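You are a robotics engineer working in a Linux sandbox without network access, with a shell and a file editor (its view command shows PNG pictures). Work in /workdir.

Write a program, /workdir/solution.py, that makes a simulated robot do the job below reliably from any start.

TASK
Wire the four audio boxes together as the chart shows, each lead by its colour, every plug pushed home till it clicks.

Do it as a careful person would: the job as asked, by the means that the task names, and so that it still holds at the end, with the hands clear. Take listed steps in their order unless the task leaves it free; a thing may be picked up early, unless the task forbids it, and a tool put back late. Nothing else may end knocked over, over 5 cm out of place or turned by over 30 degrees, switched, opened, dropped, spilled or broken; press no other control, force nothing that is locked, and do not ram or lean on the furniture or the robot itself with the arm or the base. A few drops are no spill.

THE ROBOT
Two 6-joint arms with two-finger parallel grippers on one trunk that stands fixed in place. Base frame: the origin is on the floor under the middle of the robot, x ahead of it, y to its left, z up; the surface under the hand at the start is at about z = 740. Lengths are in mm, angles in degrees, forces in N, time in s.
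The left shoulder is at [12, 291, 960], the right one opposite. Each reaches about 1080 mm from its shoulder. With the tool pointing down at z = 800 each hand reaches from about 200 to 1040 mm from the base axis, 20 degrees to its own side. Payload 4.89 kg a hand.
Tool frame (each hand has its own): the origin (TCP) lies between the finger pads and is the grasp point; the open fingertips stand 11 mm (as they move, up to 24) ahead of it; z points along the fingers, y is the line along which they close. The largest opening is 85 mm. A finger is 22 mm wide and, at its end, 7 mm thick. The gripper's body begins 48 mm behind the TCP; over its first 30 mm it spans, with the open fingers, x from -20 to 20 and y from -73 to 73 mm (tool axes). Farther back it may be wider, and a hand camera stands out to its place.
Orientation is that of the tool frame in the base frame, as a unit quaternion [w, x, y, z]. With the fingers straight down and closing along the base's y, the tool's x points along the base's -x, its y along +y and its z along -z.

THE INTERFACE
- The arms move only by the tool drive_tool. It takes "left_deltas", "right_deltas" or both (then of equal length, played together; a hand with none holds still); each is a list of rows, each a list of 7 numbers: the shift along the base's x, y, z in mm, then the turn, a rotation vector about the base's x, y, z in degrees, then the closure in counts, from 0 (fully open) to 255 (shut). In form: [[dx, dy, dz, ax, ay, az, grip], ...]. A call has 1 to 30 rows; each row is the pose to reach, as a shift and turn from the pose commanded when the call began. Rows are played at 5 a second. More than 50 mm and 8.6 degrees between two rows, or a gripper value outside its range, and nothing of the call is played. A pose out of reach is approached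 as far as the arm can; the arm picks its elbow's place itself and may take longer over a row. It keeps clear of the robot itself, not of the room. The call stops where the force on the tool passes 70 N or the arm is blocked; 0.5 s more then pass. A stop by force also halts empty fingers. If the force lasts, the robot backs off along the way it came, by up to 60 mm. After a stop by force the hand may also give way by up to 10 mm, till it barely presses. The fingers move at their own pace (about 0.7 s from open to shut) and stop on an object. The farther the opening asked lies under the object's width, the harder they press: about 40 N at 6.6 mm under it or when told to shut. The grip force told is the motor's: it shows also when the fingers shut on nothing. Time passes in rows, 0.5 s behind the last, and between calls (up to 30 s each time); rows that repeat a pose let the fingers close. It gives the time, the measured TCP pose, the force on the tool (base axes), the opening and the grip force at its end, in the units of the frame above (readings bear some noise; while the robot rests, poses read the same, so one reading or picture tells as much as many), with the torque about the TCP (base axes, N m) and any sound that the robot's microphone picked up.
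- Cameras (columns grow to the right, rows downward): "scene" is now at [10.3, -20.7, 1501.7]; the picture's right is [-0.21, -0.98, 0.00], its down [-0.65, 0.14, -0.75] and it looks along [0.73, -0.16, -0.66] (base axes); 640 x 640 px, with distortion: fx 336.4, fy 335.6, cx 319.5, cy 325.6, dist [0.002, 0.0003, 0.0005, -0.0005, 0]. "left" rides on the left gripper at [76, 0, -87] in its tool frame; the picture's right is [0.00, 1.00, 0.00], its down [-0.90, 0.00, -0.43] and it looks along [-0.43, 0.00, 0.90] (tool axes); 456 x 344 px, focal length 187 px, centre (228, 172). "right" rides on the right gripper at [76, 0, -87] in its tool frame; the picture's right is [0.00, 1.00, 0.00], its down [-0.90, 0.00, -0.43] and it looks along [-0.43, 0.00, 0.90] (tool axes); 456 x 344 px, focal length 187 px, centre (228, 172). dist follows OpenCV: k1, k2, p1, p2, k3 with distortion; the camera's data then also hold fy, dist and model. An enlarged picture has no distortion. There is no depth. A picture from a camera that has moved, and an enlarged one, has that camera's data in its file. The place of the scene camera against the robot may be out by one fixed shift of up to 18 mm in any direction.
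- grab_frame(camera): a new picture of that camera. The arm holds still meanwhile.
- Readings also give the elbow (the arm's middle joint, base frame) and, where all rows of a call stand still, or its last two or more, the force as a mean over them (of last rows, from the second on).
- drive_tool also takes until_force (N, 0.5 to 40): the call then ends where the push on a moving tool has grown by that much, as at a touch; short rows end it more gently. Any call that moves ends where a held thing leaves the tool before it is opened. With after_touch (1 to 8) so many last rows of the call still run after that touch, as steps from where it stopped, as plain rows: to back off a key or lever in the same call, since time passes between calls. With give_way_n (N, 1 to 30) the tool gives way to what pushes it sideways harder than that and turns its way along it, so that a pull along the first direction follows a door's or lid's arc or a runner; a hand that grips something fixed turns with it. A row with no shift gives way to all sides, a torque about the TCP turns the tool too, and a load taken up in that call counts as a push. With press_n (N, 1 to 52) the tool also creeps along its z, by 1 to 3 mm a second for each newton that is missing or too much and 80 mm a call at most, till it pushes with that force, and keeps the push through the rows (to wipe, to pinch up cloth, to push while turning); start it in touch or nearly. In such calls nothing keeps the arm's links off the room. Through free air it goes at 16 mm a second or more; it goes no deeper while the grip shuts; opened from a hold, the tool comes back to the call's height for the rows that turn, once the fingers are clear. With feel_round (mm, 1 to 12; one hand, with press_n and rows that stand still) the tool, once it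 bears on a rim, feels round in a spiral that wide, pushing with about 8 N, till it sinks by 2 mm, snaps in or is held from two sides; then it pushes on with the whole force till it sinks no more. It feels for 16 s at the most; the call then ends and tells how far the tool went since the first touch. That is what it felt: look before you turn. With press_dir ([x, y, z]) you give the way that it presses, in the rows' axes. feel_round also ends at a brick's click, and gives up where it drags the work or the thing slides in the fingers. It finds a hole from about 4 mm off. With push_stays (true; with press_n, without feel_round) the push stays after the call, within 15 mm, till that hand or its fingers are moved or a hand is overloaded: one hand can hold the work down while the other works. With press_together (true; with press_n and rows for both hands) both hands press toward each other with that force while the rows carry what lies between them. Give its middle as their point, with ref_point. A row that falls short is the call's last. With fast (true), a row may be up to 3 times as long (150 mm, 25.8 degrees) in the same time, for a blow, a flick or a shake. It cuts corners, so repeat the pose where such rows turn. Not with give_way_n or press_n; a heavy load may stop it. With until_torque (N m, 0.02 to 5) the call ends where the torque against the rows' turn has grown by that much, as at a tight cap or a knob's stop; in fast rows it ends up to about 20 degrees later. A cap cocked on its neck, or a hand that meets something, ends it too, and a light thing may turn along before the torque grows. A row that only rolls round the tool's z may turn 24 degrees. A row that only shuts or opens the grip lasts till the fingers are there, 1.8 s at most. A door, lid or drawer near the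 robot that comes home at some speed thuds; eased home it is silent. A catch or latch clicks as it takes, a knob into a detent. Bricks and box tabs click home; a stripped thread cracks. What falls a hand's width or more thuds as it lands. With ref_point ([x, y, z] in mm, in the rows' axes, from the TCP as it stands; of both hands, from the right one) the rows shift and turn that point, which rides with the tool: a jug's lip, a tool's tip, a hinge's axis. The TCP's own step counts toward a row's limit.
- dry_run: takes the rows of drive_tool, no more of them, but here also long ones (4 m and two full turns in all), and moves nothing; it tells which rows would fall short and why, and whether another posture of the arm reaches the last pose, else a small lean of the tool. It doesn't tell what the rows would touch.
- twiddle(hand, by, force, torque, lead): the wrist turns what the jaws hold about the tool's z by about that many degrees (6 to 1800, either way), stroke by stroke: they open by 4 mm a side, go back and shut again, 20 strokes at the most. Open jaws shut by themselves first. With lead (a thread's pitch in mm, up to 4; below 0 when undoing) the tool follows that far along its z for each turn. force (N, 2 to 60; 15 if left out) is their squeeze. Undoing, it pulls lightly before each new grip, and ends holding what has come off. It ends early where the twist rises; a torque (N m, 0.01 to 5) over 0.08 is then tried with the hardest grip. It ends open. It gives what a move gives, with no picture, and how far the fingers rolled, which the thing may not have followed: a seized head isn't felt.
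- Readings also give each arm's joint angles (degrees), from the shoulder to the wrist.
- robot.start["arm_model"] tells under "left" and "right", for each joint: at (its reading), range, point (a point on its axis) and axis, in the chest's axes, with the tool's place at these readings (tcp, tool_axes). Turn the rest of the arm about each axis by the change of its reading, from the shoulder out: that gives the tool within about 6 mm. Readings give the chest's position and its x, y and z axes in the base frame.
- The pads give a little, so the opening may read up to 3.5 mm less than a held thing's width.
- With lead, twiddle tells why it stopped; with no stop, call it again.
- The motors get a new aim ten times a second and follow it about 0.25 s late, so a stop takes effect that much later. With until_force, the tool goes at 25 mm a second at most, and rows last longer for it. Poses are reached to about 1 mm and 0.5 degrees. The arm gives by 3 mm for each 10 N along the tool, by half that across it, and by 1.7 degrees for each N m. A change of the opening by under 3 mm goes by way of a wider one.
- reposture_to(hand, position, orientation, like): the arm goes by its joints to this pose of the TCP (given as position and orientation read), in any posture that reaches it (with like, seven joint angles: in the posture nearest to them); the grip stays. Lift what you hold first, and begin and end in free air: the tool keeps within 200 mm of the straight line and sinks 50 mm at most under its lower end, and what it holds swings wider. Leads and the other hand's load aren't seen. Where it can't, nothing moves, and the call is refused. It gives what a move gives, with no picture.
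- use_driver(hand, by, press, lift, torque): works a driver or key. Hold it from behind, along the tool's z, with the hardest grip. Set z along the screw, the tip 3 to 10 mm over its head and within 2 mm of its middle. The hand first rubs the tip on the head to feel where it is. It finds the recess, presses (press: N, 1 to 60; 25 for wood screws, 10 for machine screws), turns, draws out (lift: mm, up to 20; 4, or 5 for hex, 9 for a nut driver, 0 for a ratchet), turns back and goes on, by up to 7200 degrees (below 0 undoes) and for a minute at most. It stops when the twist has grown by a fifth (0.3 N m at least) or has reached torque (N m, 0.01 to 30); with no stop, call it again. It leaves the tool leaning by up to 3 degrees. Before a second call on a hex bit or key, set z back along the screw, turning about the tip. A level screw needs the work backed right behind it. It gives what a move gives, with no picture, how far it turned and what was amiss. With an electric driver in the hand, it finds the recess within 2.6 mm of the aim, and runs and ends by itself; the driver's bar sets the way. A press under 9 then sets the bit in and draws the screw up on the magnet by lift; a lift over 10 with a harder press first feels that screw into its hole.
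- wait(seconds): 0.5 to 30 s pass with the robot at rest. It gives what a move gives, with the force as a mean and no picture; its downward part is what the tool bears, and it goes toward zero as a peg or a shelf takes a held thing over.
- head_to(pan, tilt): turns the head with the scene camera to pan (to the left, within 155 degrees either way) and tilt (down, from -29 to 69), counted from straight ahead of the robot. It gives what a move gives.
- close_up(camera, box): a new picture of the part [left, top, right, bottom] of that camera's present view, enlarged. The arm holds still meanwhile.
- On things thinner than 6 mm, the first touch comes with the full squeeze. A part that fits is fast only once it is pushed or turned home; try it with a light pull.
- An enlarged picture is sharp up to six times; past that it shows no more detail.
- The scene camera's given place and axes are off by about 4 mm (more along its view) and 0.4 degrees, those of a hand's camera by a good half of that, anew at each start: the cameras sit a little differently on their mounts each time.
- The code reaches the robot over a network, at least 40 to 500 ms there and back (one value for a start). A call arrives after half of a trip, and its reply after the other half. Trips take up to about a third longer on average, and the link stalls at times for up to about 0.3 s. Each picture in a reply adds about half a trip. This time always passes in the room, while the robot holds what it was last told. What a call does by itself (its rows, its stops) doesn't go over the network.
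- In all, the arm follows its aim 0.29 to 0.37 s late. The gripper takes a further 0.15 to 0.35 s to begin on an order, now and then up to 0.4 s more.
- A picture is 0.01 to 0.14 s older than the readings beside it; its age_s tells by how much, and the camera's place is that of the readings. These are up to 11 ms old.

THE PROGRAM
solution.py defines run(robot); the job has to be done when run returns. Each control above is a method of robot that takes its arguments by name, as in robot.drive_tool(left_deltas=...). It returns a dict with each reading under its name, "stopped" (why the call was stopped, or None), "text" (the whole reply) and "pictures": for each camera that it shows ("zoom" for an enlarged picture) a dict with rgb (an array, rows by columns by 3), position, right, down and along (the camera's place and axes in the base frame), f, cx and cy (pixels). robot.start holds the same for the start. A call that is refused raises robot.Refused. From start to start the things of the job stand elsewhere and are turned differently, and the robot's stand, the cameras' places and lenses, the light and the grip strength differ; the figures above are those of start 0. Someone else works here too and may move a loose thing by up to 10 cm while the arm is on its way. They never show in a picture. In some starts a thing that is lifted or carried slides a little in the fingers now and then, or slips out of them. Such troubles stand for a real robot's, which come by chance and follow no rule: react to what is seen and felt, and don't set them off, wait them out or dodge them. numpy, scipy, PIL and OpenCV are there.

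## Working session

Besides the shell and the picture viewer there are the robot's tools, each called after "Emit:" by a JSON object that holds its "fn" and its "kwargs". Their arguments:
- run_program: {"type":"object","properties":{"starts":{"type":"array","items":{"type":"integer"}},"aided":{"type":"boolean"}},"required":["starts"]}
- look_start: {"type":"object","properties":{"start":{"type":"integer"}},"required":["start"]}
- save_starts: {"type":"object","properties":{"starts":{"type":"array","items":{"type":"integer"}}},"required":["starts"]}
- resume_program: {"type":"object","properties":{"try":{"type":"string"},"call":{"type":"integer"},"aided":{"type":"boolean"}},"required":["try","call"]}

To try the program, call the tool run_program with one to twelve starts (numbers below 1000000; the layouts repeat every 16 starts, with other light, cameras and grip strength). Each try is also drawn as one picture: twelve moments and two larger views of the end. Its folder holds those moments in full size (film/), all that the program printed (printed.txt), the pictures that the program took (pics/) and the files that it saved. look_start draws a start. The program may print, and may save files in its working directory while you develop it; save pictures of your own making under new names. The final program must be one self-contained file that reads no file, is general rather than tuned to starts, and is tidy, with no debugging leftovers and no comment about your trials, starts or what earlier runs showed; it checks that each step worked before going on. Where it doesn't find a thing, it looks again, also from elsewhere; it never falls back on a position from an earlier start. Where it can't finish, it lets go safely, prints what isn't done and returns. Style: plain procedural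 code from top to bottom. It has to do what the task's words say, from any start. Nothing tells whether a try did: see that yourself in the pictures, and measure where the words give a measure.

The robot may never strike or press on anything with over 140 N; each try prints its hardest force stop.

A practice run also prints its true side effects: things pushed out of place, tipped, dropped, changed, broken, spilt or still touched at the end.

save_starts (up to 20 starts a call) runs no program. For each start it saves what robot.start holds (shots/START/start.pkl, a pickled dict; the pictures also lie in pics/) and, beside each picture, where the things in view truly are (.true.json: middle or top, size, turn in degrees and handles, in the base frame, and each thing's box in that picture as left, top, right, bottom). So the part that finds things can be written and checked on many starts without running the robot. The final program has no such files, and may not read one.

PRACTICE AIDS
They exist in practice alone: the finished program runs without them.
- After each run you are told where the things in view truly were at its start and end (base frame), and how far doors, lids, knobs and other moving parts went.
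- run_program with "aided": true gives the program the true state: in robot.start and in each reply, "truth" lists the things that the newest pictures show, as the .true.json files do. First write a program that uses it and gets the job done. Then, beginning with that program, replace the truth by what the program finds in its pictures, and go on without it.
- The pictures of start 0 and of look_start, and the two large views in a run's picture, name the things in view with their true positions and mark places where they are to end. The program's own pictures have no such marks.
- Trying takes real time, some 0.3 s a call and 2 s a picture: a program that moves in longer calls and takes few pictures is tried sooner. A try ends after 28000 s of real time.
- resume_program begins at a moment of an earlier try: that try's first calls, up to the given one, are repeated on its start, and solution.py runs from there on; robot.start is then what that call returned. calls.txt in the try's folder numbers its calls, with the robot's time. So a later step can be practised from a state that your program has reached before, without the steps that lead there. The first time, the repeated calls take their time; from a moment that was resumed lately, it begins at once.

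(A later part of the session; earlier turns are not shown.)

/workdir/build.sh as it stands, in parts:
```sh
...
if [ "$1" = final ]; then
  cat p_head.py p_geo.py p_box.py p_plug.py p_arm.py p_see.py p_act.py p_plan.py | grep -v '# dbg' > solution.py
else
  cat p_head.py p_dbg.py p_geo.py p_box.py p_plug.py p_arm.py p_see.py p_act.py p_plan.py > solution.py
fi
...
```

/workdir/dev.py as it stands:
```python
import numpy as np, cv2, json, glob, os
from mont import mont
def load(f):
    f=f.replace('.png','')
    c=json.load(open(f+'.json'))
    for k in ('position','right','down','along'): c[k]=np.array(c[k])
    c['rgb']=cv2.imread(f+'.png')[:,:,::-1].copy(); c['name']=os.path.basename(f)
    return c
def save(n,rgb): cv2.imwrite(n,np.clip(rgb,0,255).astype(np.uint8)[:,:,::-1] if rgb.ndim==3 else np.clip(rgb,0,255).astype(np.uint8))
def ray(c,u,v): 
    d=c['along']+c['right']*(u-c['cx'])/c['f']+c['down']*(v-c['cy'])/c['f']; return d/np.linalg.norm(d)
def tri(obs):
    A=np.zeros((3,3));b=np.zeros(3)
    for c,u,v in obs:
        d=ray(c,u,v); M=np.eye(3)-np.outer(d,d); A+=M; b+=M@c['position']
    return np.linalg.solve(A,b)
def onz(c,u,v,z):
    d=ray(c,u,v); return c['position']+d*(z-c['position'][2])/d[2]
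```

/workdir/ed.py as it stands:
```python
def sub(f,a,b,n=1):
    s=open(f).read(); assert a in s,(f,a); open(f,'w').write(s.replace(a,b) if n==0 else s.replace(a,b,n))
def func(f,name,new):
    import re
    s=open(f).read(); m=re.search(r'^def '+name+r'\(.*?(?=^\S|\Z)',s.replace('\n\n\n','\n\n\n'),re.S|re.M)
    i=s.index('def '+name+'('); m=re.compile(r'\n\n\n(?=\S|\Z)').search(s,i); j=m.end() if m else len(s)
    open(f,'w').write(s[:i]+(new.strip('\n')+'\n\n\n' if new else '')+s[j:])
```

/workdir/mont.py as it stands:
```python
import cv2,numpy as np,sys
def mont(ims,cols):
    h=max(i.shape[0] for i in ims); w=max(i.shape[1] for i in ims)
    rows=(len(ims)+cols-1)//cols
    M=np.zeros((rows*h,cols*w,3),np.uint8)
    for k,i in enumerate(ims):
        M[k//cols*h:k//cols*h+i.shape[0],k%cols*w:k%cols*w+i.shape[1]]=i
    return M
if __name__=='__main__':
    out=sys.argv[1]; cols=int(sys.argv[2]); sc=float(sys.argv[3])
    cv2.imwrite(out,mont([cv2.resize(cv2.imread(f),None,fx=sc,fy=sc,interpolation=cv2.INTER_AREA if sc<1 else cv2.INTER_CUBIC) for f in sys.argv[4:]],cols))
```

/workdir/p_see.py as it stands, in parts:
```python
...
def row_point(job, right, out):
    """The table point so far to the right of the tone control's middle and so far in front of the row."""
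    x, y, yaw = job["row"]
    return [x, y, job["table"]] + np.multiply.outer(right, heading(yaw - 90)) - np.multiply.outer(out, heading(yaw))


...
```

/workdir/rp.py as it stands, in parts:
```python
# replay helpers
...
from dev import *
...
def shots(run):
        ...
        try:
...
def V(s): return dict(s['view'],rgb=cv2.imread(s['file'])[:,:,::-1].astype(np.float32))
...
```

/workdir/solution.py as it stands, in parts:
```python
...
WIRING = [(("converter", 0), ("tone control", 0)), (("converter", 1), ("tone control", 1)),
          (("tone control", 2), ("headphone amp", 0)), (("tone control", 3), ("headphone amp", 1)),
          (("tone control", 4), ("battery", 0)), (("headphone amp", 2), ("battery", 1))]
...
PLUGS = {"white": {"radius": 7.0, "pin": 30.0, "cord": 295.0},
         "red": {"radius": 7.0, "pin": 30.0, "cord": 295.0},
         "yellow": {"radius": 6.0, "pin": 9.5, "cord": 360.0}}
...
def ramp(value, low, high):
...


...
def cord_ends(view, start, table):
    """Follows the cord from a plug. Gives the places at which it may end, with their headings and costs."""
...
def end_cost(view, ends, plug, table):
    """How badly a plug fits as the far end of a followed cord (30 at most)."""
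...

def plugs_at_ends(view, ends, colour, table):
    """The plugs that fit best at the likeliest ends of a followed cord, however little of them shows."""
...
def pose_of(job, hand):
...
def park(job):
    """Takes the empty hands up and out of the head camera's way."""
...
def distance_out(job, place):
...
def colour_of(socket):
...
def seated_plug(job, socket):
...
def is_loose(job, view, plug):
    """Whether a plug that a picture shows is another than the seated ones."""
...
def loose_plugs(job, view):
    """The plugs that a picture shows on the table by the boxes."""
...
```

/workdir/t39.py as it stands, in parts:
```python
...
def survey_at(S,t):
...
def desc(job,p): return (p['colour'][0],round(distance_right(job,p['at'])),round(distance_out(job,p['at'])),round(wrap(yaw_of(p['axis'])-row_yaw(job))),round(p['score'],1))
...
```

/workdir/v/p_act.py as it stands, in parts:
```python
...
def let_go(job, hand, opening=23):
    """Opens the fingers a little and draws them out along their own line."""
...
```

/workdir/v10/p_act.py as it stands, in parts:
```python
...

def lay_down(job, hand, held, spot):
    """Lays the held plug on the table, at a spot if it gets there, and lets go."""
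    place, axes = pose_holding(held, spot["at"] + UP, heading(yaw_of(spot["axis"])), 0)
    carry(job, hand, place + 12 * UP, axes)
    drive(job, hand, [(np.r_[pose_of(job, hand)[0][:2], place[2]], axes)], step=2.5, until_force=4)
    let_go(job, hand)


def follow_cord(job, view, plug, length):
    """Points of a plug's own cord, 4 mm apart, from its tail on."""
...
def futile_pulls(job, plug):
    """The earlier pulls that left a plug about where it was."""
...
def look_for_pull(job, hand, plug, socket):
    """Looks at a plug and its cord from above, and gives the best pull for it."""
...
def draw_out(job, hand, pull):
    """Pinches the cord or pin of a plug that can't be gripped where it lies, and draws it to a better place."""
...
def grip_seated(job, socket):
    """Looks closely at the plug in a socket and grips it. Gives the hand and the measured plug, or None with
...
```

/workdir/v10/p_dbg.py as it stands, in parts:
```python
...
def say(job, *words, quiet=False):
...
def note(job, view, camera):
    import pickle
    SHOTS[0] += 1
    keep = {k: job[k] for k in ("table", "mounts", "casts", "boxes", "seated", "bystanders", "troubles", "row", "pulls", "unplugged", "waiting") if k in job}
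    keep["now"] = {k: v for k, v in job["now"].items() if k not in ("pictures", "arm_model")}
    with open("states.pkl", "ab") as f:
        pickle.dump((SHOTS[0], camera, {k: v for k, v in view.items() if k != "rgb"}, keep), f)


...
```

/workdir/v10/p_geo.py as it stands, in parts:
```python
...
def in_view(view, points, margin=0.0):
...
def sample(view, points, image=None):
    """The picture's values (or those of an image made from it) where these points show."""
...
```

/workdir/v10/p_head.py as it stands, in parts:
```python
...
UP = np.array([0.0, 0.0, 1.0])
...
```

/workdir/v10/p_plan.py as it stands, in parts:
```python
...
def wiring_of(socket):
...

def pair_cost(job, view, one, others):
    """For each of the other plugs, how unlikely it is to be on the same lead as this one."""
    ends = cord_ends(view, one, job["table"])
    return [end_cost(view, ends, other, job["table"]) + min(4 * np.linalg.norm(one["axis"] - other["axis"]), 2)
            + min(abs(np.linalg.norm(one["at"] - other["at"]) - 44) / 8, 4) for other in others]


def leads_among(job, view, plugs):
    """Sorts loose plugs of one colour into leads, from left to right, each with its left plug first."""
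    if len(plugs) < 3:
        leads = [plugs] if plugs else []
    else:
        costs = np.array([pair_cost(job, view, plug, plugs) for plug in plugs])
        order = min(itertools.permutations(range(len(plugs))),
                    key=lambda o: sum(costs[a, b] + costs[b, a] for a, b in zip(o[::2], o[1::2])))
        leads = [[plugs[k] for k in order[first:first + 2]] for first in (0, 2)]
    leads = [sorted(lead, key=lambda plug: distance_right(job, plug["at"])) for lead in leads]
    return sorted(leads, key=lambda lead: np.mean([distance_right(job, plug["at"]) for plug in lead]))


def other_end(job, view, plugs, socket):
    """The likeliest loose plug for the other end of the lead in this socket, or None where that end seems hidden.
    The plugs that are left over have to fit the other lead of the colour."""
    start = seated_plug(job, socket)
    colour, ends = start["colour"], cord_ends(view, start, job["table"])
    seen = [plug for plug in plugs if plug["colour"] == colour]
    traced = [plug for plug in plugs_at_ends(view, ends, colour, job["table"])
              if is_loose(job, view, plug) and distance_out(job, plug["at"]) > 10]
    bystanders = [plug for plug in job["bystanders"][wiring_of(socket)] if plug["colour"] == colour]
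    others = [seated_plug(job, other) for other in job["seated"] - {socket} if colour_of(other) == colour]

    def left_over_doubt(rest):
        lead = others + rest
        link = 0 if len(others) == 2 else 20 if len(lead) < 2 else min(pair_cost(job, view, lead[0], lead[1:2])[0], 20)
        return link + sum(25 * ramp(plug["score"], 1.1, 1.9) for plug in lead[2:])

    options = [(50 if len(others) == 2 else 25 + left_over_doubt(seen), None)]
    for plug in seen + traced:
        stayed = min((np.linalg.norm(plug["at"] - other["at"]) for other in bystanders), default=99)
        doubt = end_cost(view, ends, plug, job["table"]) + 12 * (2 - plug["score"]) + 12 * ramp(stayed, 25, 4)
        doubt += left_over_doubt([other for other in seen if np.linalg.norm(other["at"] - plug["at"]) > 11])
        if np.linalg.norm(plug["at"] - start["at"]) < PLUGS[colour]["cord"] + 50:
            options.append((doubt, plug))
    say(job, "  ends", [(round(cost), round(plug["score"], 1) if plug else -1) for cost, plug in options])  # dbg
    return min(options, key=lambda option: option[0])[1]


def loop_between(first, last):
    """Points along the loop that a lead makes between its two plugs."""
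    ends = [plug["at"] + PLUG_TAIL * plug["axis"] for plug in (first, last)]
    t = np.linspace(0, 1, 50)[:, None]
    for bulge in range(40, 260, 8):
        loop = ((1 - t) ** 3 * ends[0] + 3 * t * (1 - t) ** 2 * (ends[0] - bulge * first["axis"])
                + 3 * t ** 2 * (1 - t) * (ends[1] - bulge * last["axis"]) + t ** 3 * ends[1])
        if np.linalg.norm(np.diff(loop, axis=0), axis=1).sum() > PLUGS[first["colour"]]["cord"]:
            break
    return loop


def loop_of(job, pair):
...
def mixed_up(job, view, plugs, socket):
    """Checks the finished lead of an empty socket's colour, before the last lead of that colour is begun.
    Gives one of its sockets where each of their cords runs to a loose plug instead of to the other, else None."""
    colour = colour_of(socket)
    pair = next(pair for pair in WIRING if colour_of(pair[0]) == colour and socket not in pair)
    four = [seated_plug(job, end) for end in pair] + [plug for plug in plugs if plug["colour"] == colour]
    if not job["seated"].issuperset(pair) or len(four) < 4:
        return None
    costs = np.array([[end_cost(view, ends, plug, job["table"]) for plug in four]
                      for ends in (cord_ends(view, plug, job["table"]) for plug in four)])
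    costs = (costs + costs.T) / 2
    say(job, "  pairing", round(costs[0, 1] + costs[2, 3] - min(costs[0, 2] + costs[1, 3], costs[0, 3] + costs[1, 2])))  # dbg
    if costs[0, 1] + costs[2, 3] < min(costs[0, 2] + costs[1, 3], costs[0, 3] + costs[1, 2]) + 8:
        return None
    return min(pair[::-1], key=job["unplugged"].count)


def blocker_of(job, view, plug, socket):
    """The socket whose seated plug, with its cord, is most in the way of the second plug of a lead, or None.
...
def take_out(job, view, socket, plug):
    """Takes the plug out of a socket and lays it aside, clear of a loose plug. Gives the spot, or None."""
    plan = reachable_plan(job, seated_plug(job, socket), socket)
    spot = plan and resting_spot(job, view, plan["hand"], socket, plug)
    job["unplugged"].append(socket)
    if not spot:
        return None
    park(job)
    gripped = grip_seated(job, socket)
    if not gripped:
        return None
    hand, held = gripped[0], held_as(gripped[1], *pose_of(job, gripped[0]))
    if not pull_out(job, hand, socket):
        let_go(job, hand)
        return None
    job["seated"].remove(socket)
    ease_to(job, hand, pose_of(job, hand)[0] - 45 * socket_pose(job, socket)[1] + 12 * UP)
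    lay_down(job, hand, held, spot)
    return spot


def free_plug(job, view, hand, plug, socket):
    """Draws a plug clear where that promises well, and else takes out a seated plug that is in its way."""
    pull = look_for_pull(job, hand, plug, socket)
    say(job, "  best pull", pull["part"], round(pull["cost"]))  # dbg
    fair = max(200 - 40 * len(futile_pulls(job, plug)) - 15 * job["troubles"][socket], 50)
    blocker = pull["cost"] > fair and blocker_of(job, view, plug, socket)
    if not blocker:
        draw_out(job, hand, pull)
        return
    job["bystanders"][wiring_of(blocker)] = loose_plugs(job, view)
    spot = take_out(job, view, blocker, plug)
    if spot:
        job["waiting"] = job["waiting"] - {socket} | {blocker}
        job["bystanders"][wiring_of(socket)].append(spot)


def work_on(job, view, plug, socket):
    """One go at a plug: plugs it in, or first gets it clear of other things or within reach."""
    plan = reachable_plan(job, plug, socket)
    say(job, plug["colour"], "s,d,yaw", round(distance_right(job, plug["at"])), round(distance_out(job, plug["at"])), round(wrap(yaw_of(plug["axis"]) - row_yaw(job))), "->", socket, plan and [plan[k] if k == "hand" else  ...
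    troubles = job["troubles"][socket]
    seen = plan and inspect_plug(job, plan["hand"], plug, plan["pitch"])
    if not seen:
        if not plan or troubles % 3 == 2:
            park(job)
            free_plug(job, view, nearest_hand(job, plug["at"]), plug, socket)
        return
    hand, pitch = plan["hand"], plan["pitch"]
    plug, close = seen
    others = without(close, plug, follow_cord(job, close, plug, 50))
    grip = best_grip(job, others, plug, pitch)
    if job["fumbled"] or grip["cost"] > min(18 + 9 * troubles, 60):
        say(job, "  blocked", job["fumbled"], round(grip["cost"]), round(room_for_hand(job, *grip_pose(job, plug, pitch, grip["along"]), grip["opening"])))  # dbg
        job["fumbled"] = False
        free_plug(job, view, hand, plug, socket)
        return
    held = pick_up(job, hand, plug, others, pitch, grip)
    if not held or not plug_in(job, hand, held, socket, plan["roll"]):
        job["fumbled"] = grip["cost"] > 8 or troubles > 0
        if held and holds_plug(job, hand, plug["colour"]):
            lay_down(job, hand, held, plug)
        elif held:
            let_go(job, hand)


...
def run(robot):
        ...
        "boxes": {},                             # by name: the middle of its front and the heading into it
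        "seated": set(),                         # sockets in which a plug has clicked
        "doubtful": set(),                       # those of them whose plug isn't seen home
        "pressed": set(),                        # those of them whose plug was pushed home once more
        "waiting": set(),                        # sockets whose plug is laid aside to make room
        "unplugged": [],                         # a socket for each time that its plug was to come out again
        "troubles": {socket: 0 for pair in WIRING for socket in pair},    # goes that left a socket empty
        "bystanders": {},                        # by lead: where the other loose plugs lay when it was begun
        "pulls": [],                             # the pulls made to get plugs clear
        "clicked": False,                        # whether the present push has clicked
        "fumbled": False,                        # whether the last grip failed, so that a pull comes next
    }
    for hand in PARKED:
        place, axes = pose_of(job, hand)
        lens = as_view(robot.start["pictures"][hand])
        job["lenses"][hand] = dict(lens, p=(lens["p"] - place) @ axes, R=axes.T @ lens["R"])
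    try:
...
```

View /workdir/v/a.png

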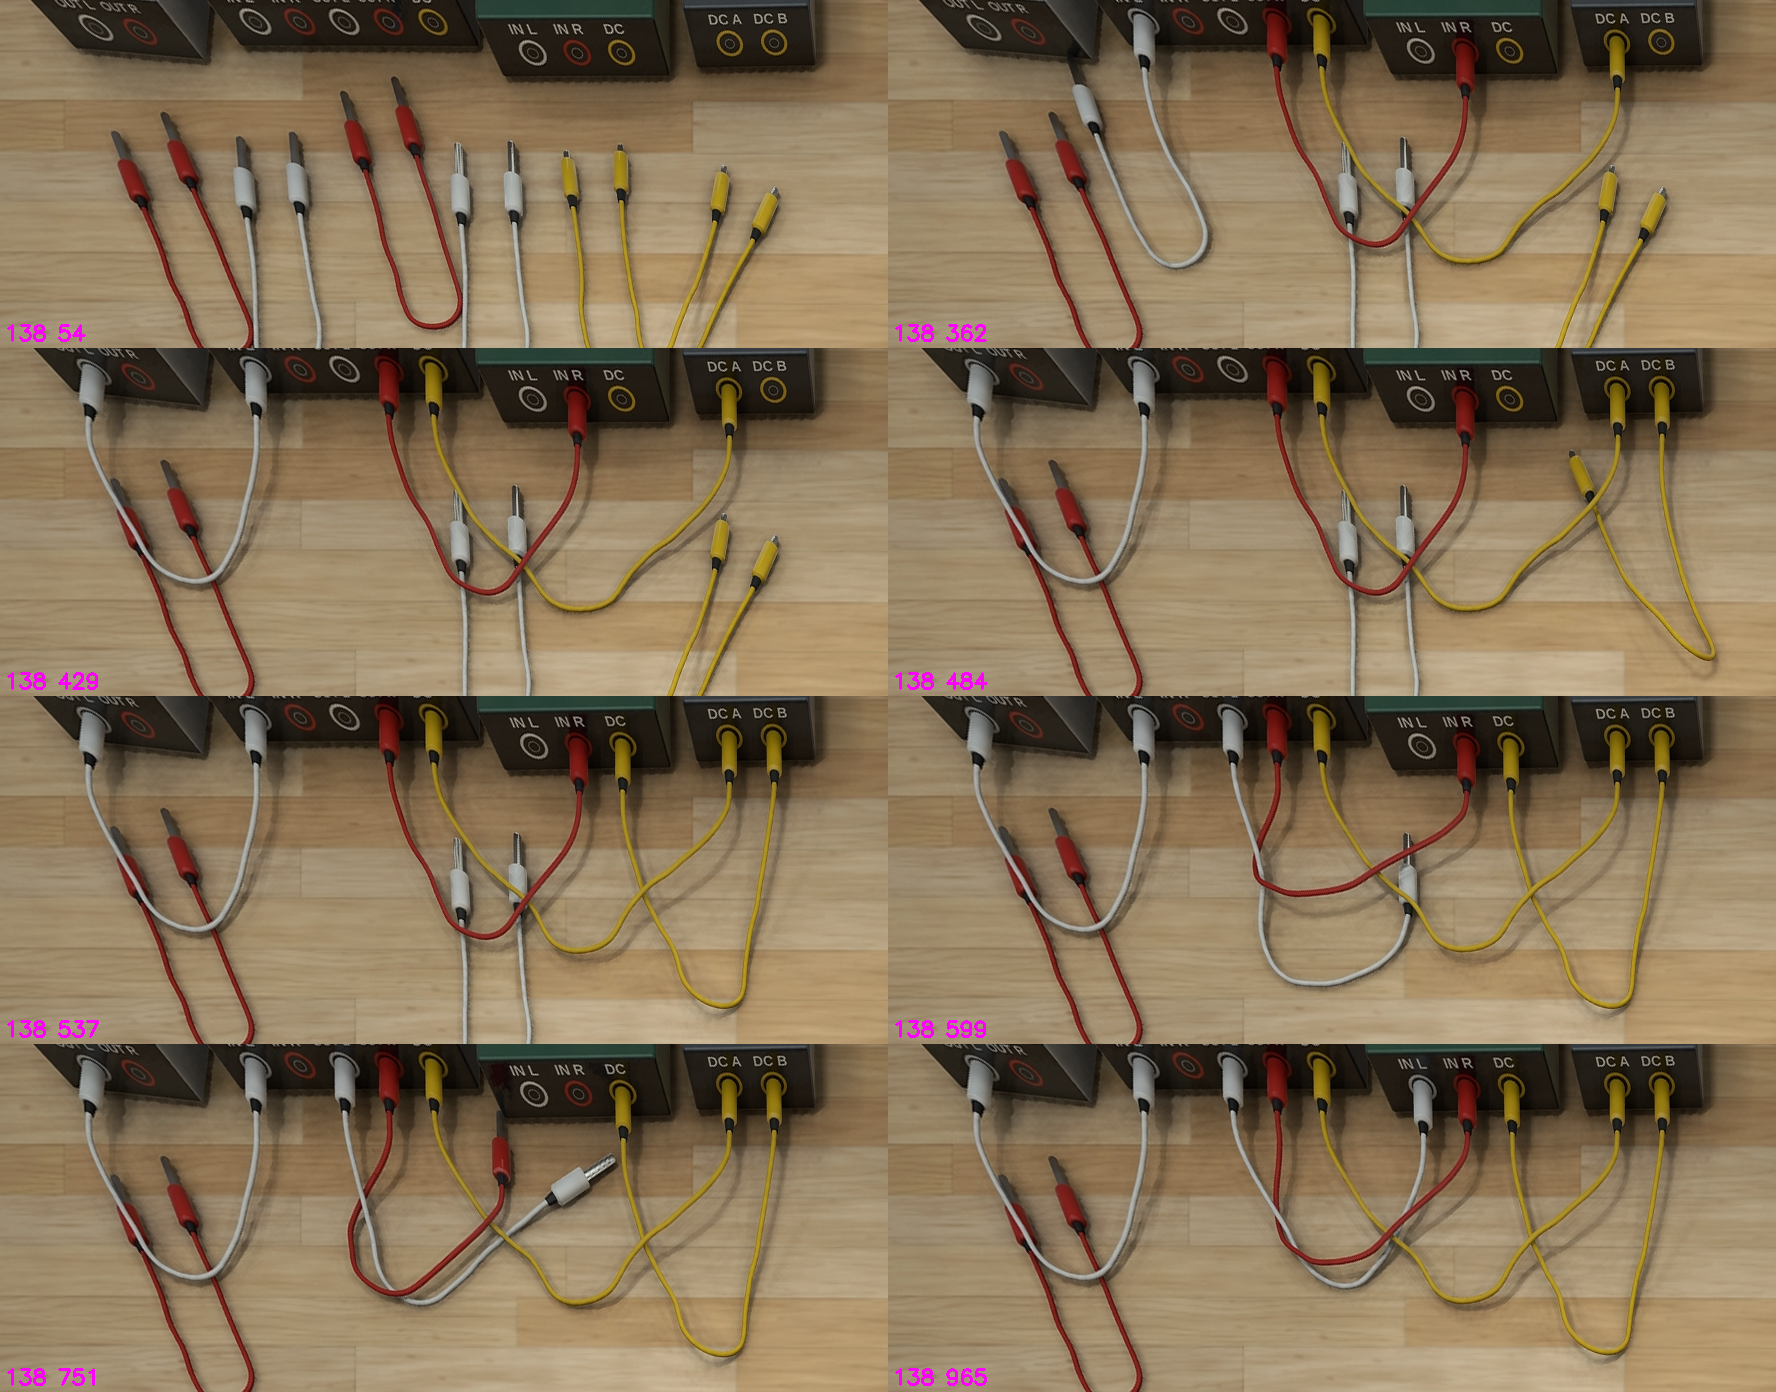

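```bash
cd /workdir && cat > t42.py <<'EOF'
import glob,re,collections
G=collections.defaultdict(list); B=[]
for d in sorted(glob.glob('runs/02[89]_*')+glob.glob('runs/03*_*')):
    try: L=open(d+'/log.txt').read().split('\n')
    except: continue
    goes=[]; 
    for l in L:
        if 's,d,yaw' in l: goes.append([l])
        elif goes: goes[-1].append(l)
    for g in goes:
        t='\n'.join(g); m=re.search(r'grip \[(\d+)',t)
        if m:
            c=int(m.group(1)); G[min(c//8*8,48)].append('home True' in t)
        m=re.search(r'blocked (\w+) (\d+) (-?\d+)',t); p=re.search(r'best pull (\w+) (\d+)',t)
        if m and p: B.append((d[5:],g[0].split()[0],m.group(1),int(m.group(2)),int(m.group(3)),int(p.group(2)),'   out ' in t))
for k in sorted(G): print(k,len(G[k]),sum(G[k]))
for b in B:
    if b[-1]: print(*b)
EOF
python t42.py
```

```text
0 798 758
8 71 52
16 12 6
24 5 1
40 1 0
48 3 1
030_start103 456 False 433 -13 338 True
030_start106 648 False 447 -13 349 True
030_start107 830 True 12 20 386 True
030_start98 454 True 11 3 250 True
030_start99 622 False 339 1 219 True
031_start113 552 False 109 -8 234 True
031_start113 881 False 590 -7 284 True
031_start113 1123 False 90 0 208 True
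031_start113 1242 True 7 35 28 True
031_start115 616 False 362 4 282 True
031_start116 543 False 63 -4 268 True
031_start119 520 False 435 -13 324 True
032_start113 540 False 87 7 261 True
032_start113 728 True 15 8 140 True
032_start113 890 True 62 3 304 True
032_start120 274 False 84 29 452 True
032_start120 920 False 497 18 258 True
032_start123 881 False 592 -6 478 True
032_start124 651 False 272 52 160 True
032_start125 376 False 464 1 271 True
032_start125 599 False 26 0 232 True
032_start125 828 False 330 1 249 True
032_start127 475 False 442 23 274 True
032_start128 750 False 643 -13 418 True
032_start133 729 False 81 -5 256 True
033_start129 521 False 85 9 220 True
035_start135 525 False 530 -13 354 True
035_start137 534 False 123 -8 305 True
035_start137 910 False 531 1 164 True
035_start138 684 False 287 5 219 True
035_start139 945 False 174 13 164 True
035_start139 1174 False 19 0 410 True
035_start139 1371 True 46 2 170 True
035_start139 1492 False 367 -14 143 True
035_start139 1797 False 86 -3 220 True
035_start139 2090 False 112 1 538 True
035_start139 2276 False 404 -17 1887 True
035_start141 461 False 101 2 336 True
```

```bash
cd /workdir && cat > top0.py <<'EOF'
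import sys,cv2,numpy as np,glob
from rp import *
from mont import mont
ims=[]
for run in sys.argv[1:]:
    S=shots(run); S=[s for s in S if s['cam']=='scene' and 'scene' in s['job']['mounts'] and len(s['job']['mounts'])==3]
    L=S[:4]
    job=dict(L[0]['job']); g=row_point(job,*np.meshgrid(np.arange(-290,420,1/1.2),np.arange(30,330,1/1.2)))+4*UP
    im=np.zeros(g.shape,np.float32)
    for s in L:
        v=V(s); m=in_view(v,g,2); im[m]=sample(v,g[m])
    im=np.ascontiguousarray(im[:,:,::-1]).astype(np.uint8); n=int(run.split('start')[1]); cv2.putText(im,f"{n} L{n%16}",(4,350),0,.7,(255,0,255),2); ims.append(im)
cv2.imwrite('v/a.png',mont(ims,2))
EOF
python top0.py 035_start144 035_start145 031_start113 031_start114 031_start115 031_start116 031_start117 035_start134 035_start135 035_start136 && cp v/a.png v/b.png && python top0.py 035_start137 035_start138 035_start139 032_start123 028_start107 035_start140 035_start141 035_start142 035_start143 032_start129
```

```text
(no output)
```

View /workdir/v/b.png

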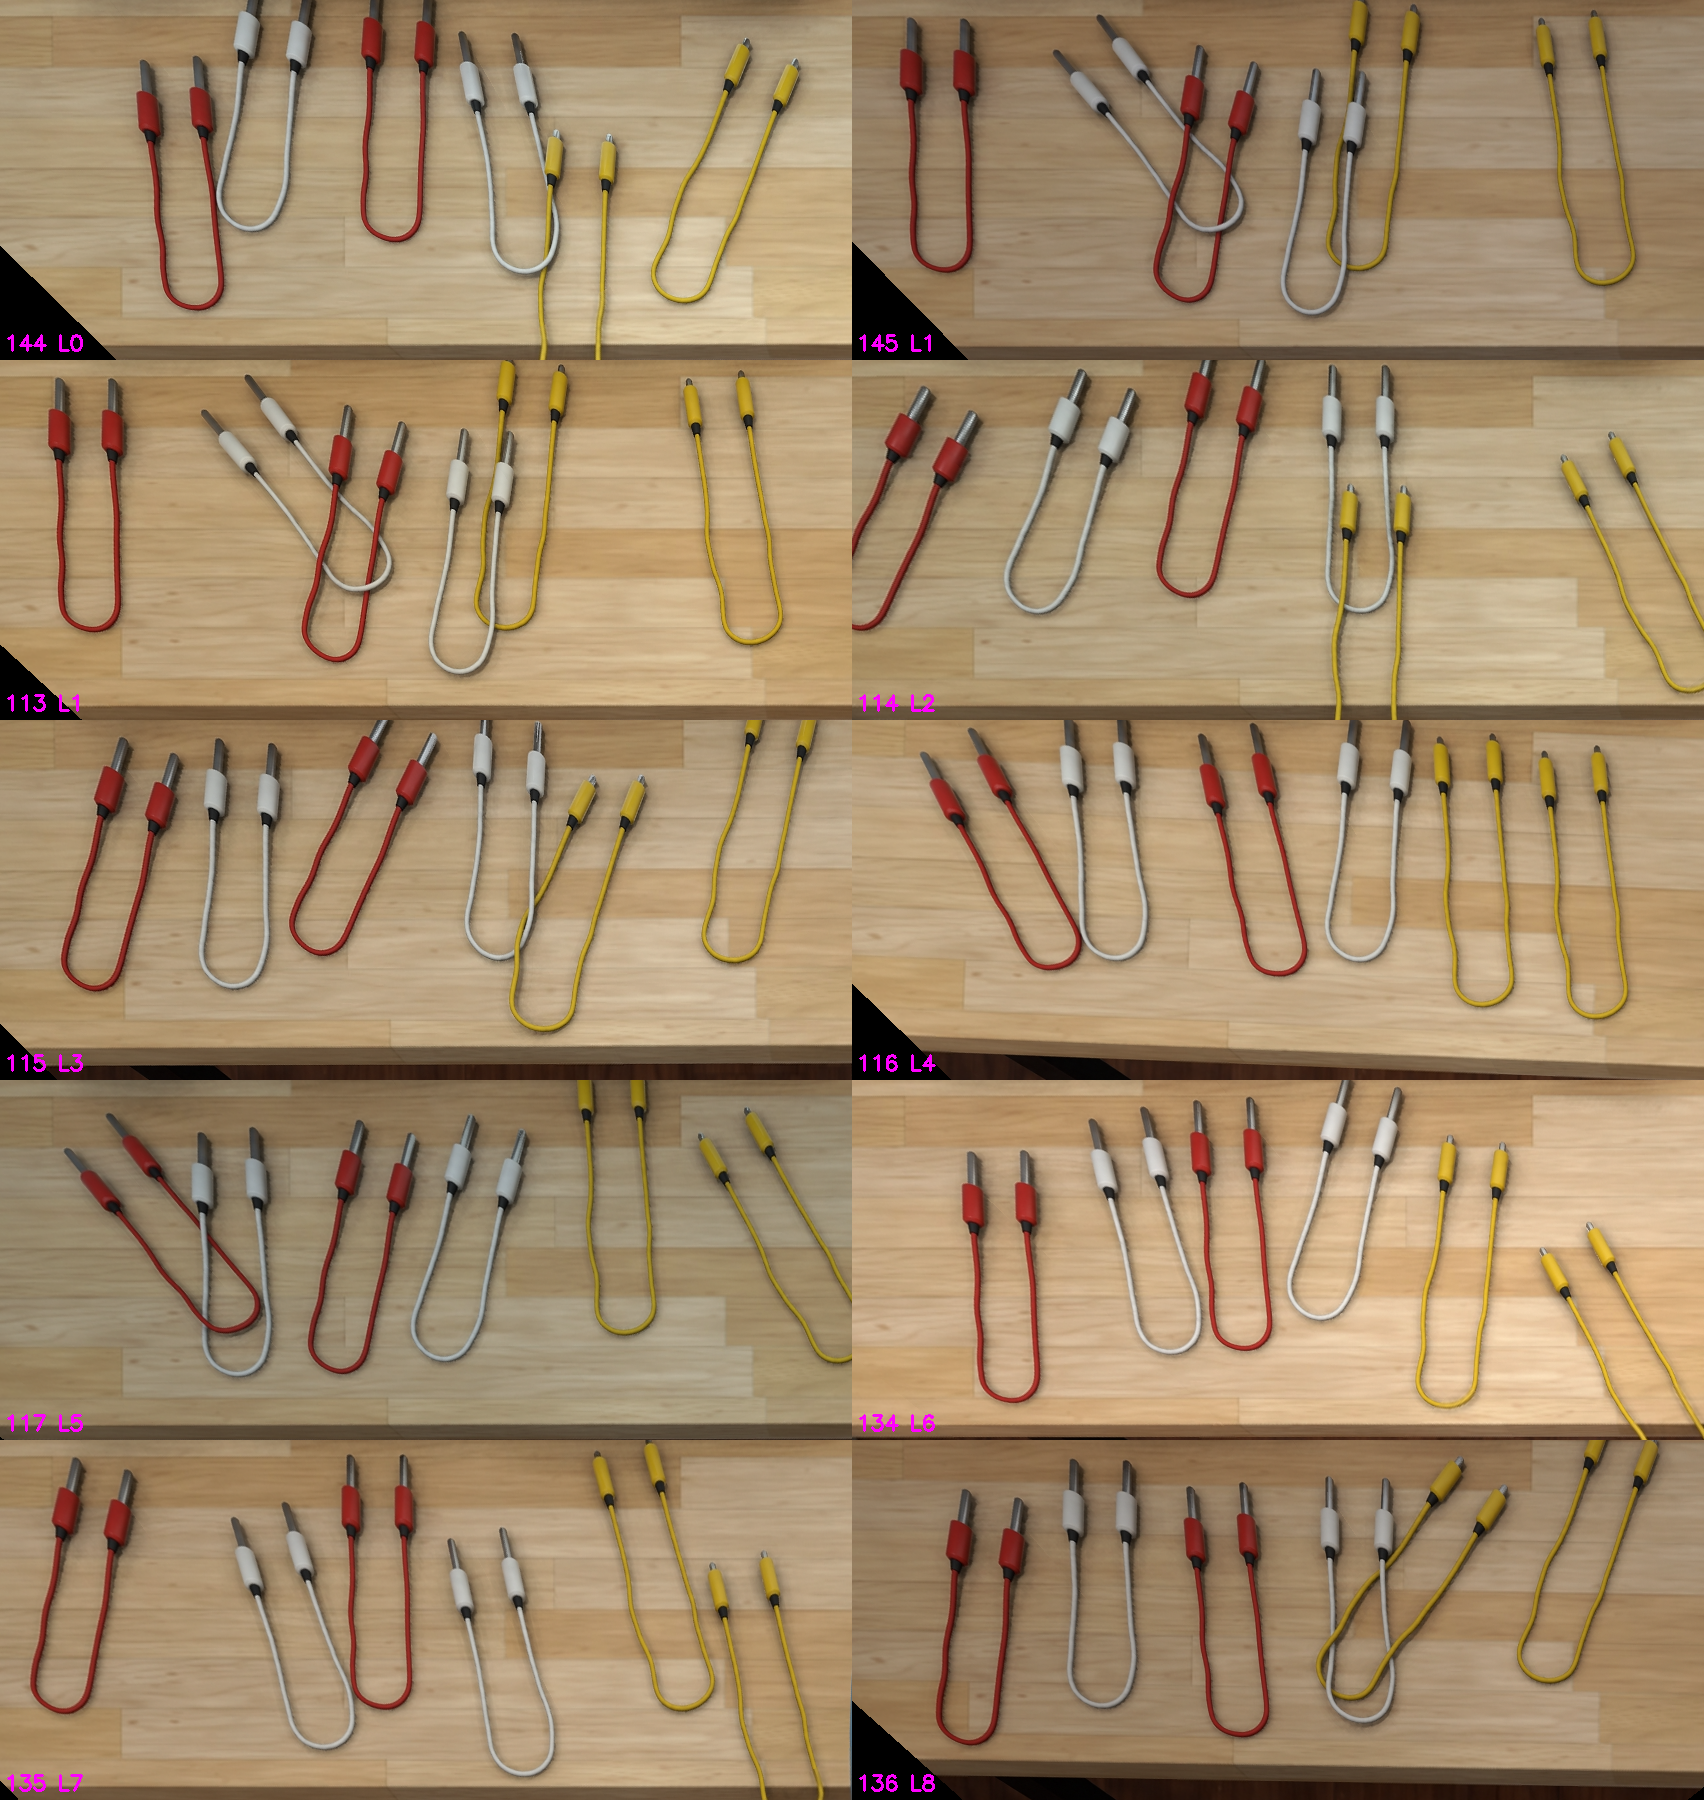

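View /workdir/v/a.png

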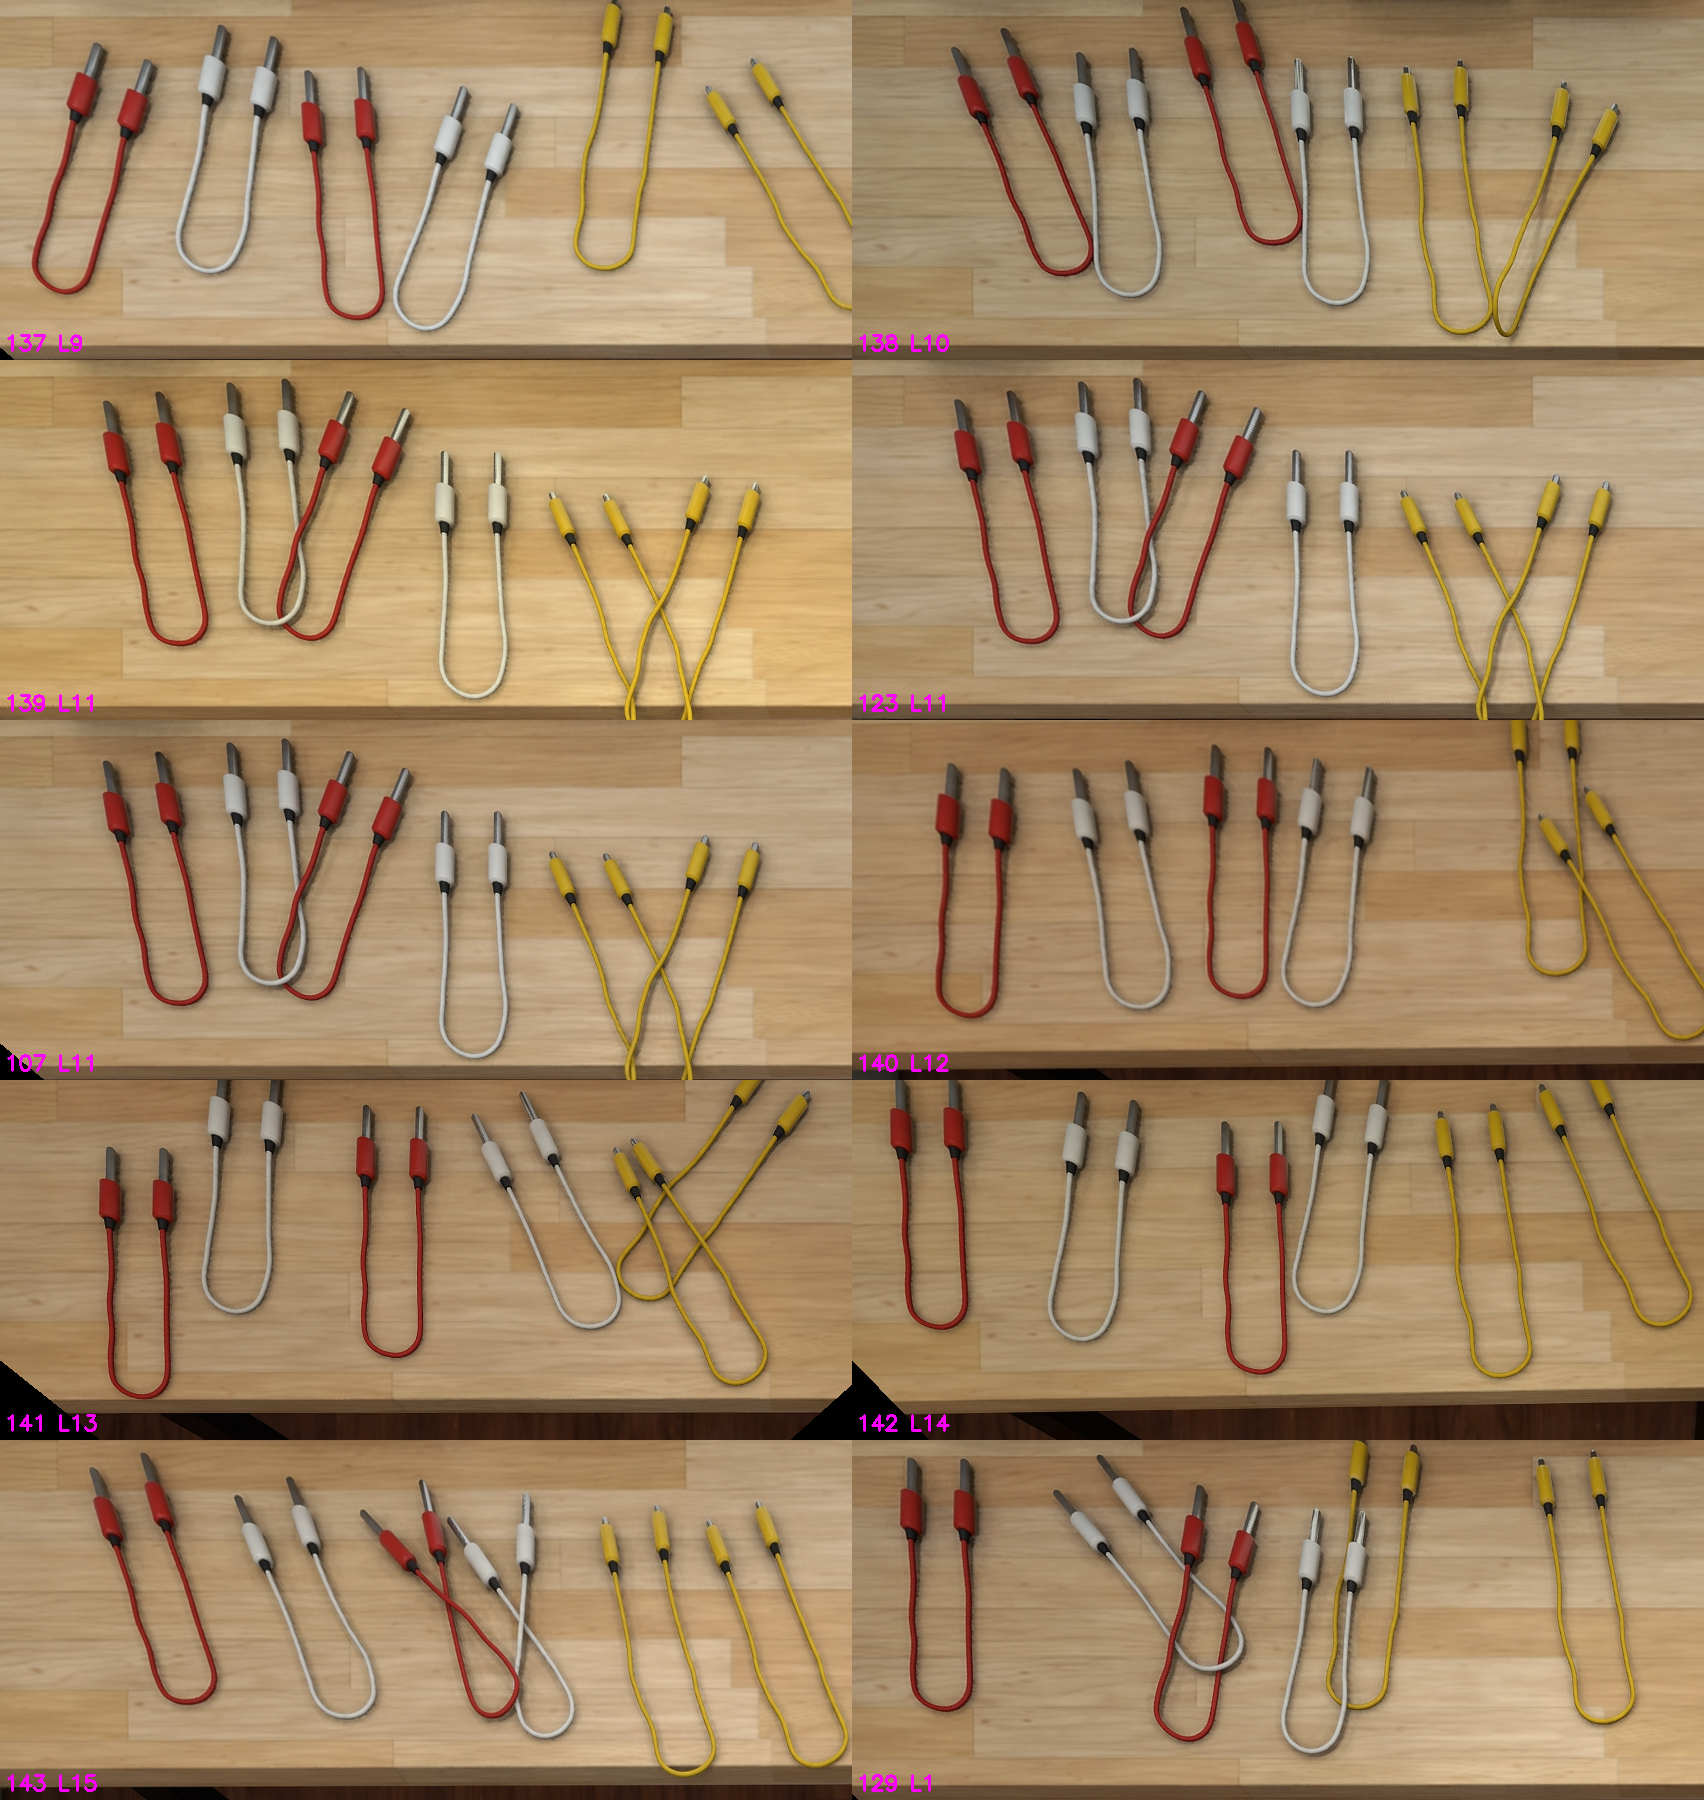

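```bash
cd /workdir && for d in runs/035_*; do echo $d $(stat -c %y $d/solution.py | cut -c12-19) $(stat -c %y $d/film.png | cut -c12-19); done; python - <<'EOF'
from ed import sub,func
func("p_plan.py","other_end",'''
def other_end(job, view, plugs, socket):
    """The likeliest loose plug for the other end of the lead in this socket, or None where that end seems hidden.
    The plugs that are left over have to fit the other lead of the colour."""
    start = seated_plug(job, socket)
    colour, ends = start["colour"], cord_ends(view, start, job["table"])
    seen = [plug for plug in plugs if plug["colour"] == colour]
    others = [seated_plug(job, other) for other in job["seated"] - {socket} if colour_of(other) == colour]
    bystanders = [plug for plug in job["bystanders"][wiring_of(socket)] if plug["colour"] == colour and not others]
    own, rival = (job["last seen"].get(pair) for pair in (wiring_of(socket), twin_of(wiring_of(socket))))

    def left_over_doubt(rest):
        lead = others + rest
        link = 0 if len(others) == 2 else 20 if len(lead) < 2 else min(pair_cost(job, view, lead[0], lead[1:2])[0], 20)
        return link + sum(25 * ramp(plug["score"], 1.1, 1.9) for plug in lead[2:])

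    options = [(50 if len(others) == 2 else 25 + left_over_doubt(seen), None)]
    for plug in seen + traced_plugs(job, view, ends, colour):
        stayed = min((np.linalg.norm(plug["at"] - other["at"]) for other in bystanders), default=99)
        doubt = end_cost(view, ends, plug, job["table"]) + 12 * (2 - plug["score"]) + 12 * ramp(stayed, 25, 4)
        doubt += left_over_doubt([other for other in seen if np.linalg.norm(other["at"] - plug["at"]) > 11])
        if len(others) == 1 and own is not None and rival is not None:
            doubt += np.clip((np.linalg.norm(plug["at"] - own) - np.linalg.norm(plug["at"] - rival)) / 2, -10, 25)
        if np.linalg.norm(plug["at"] - start["at"]) < PLUGS[colour]["cord"] + 50:
            options.append((doubt, plug))
    say(job, "  ends", [(round(cost), round(plug["score"], 1) if plug else -1) for cost, plug in options])  # dbg
    return min(options, key=lambda option: option[0])[1]


def keep_track(job, plugs, plug, socket):
    """Notes where the loose ends of this plug's lead and of the other begun lead of its colour lie."""
    pair = wiring_of(socket)
    rest = [other for other in plugs
            if other["colour"] == plug["colour"] and np.linalg.norm(other["at"] - plug["at"]) > 11]
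    if job["seated"].intersection(pair):
        job["last seen"][pair] = plug["at"]
        if len(job["seated"].intersection(twin_of(pair))) == len(rest) == 1:
            job["last seen"][twin_of(pair)] = rest[0]["at"]
''')
sub("p_plan.py",'''def pair_cost(''','''def twin_of(pair):
    """The other pair of sockets of the same colour."""
    return next(other for other in WIRING if other != pair and colour_of(other[0]) == colour_of(pair[0]))


def traced_plugs(job, view, ends, colour):
    """The loose plugs that may lie at the ends of a followed cord."""
    return [plug for plug in plugs_at_ends(view, ends, colour, job["table"])
            if is_loose(job, view, plug) and distance_out(job, plug["at"]) > 10]


def pair_cost(''')
sub("p_plan.py",'''    """Sorts loose plugs of one colour into leads, from left to right, each with its left plug first."""
''','''    """Sorts loose plugs of one colour into leads, from left to right, each with its left plug first.
    For a plug that is left alone, its cord is followed to find the other one."""
''')
sub("p_plan.py",'''    leads = [sorted(lead, key''','''    for lead in leads:
        if len(lead) == 1:
            traced = traced_plugs(job, view, cord_ends(view, lead[0], job["table"]), lead[0]["colour"])
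            lead += [plug for plug in traced[:1] if plug["score"] > 0.8
                     and all(np.linalg.norm(plug["at"] - other["at"]) > 11 for other in plugs)]
    leads = [sorted(lead, key''')
sub("p_plan.py",'''    colour = colour_of(socket)
    pair = next(pair for pair in WIRING if colour_of(pair[0]) == colour and socket not in pair)
''','''    colour, pair = colour_of(socket), twin_of(wiring_of(socket))
''')
sub("p_plan.py",'''lays it aside, clear of a loose plug. Gives the spot, or None."""''','''lays it aside, clear of a loose plug. Tells whether it came out."""''')
sub("p_plan.py",'''    if not spot:
        return None
    park(job)
    gripped = grip_seated(job, socket)
    if not gripped:
        return None
''','''    if not spot:
        return False
    park(job)
    gripped = grip_seated(job, socket)
    if not gripped:
        return False
''')
sub("p_plan.py",'''        let_go(job, hand)
        return None
    job["seated"].remove(socket)''','''        let_go(job, hand)
        return False
    job["seated"].remove(socket)''')
sub("p_plan.py",'''    lay_down(job, hand, held, spot)
    return spot
''','''    job["last seen"][wiring_of(socket)] = lay_down(job, hand, held, spot)
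    return True
''')
sub("p_act.py",'''at a spot if it gets there, and lets go."""''','''at a spot if it gets there, and lets go. Gives where it was left."""''')
sub("p_act.py",'''step=2.5, until_force=4)
    let_go(job, hand)
''','''step=2.5, until_force=4)
    place, axes = pose_of(job, hand)
    let_go(job, hand)
    return place + axes @ held["at"]
''')
func("p_plan.py","free_plug",'''
def free_plug(job, view, hand, plug, socket, may_grip=False):
    """Draws a plug clear where that promises well. Else, unless a grip may be tried as it lies, takes out a seated
    plug that is in its way. Tells whether it did either."""
    pull = look_for_pull(job, hand, plug, socket)
    say(job, "  best pull", pull["part"], round(pull["cost"]))  # dbg
    poor = pull["cost"] > max(200 - 40 * len(futile_pulls(job, plug)) - 15 * job["troubles"][socket], 50)
    if poor and may_grip:
        return False
    blocker = poor and blocker_of(job, view, plug, socket)
    if blocker:
        job["bystanders"][wiring_of(blocker)] = loose_plugs(job, view)
        if take_out(job, view, blocker, plug):
            job["waiting"] = job["waiting"] - {socket} | {blocker}
    else:
        draw_out(job, hand, pull)
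    return True
''')
sub("p_plan.py",'''        job["fumbled"] = False
        free_plug(job, view, hand, plug, socket)
        return
''','''        may_grip, job["fumbled"] = grip["cost"] < 32 and not job["fumbled"], False
        if free_plug(job, view, hand, plug, socket, may_grip):
            return
''')
sub("p_plan.py",'''        work_on(job, view, plug, socket)
''','''        keep_track(job, plugs, plug, socket)
        work_on(job, view, plug, socket)
''')
sub("p_plan.py",'''        "pulls": [],  ''','''        "last seen": {},                         # by begun lead: where its loose plug lay
        "pulls": [],  ''')
sub("p_dbg.py",'''"unplugged", "waiting")''','''"unplugged", "waiting", "last seen")''')
EOF
./build.sh final && python lint.py; awk 'length>120{print FILENAME":"FNR": "length}' solution.py; ./build.sh
cat > t43.py <<'EOF'
from t39 import *
S=shots('035_start139')
def pt(job,s,d): return row_point(job,s,d)+7*UP
for t,own,rival in ((1442,(-6,88),(0,60)),(1492,(-11,99),(3,34)),(1560,(6,82),(3,34)),(2348,(-22,26),(-21,130))):
    job,view,plugs=survey_at(S,t)
    job['last seen']={WIRING[3]:pt(job,*own),WIRING[1]:pt(job,*rival)}
    p=other_end(job,view,plugs,('headphone amp',1)); print(t,[desc(job,q) for q in plugs],'->',p and desc(job,p))
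S=shots('035_start138')
for t in (429,537,965):
    job,view,plugs=survey_at(S,t)
    print(t,[[desc(job,p) for p in l] for l in leads_among(job,view,[p for p in plugs if p['colour']=='red'])])
EOF
export OMP_NUM_THREADS=1 OPENBLAS_NUM_THREADS=1; python t43.py
```

```text
runs/035_start134 06:51:10 00:00:00
runs/035_start135 06:51:07 00:00:00
runs/035_start136 06:51:39 00:00:00
runs/035_start137 06:51:06 00:00:00
runs/035_start138 06:51:08 00:00:00
runs/035_start139 06:50:39 00:00:00
runs/035_start140 06:51:38 00:00:00
runs/035_start141 06:50:39 00:00:00
runs/035_start142 06:50:40 00:00:00
runs/035_start143 06:50:38 00:00:00
runs/035_start144 06:51:36 00:00:00
runs/035_start145 06:51:39 00:00:00
unused top: ['run']
run UNDEFINED {'refusal'}
  ends [(56, -1), (38, 1.7), (15, 1.7), (38, 1.7), (46, 1.0), (46, 0.6)]
1442 [('r', -7, 46, -35, 1.7), ('r', -11, 99, 105, 1.7)] -> ('r', -11, 99, 105, 1.7)
  ends [(54, -1), (51, 1.8), (15, 1.6), (51, 1.8), (20, 1.0), (38, 0.7)]
1492 [('r', 3, 34, -43, 1.8), ('r', 5, 86, 83, 1.6)] -> ('r', 5, 86, 83, 1.6)
  ends [(63, -1), (53, 1.9), (24, 1.7), (29, 1.0), (52, 0.9), (53, 0.4)]
1560 [('r', 8, 36, -49, 1.9), ('w', -19, 116, 55, 1.8), ('r', 2, 89, 93, 1.7)] -> ('r', 2, 89, 93, 1.7)
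  ends [(57, -1), (53, 2.0), (25, 1.5), (28, 0.9), (77, 0.7), (77, 0.6)]
2348 [('r', -14, 104, -9, 2.0), ('r', -25, 42, 127, 1.5), ('w', 11, 102, 31, 1.3)] -> ('r', -25, 42, 127, 1.5)
429 [[('r', -188, 113, 20, 1.5), ('r', -146, 97, 21, 2.0)]]
537 [[('r', -188, 114, 20, 1.5), ('r', -146, 97, 21, 2.0)]]
965 [[('r', -188, 114, 20, 1.5), ('r', -146, 97, 21, 2.0)]]
```

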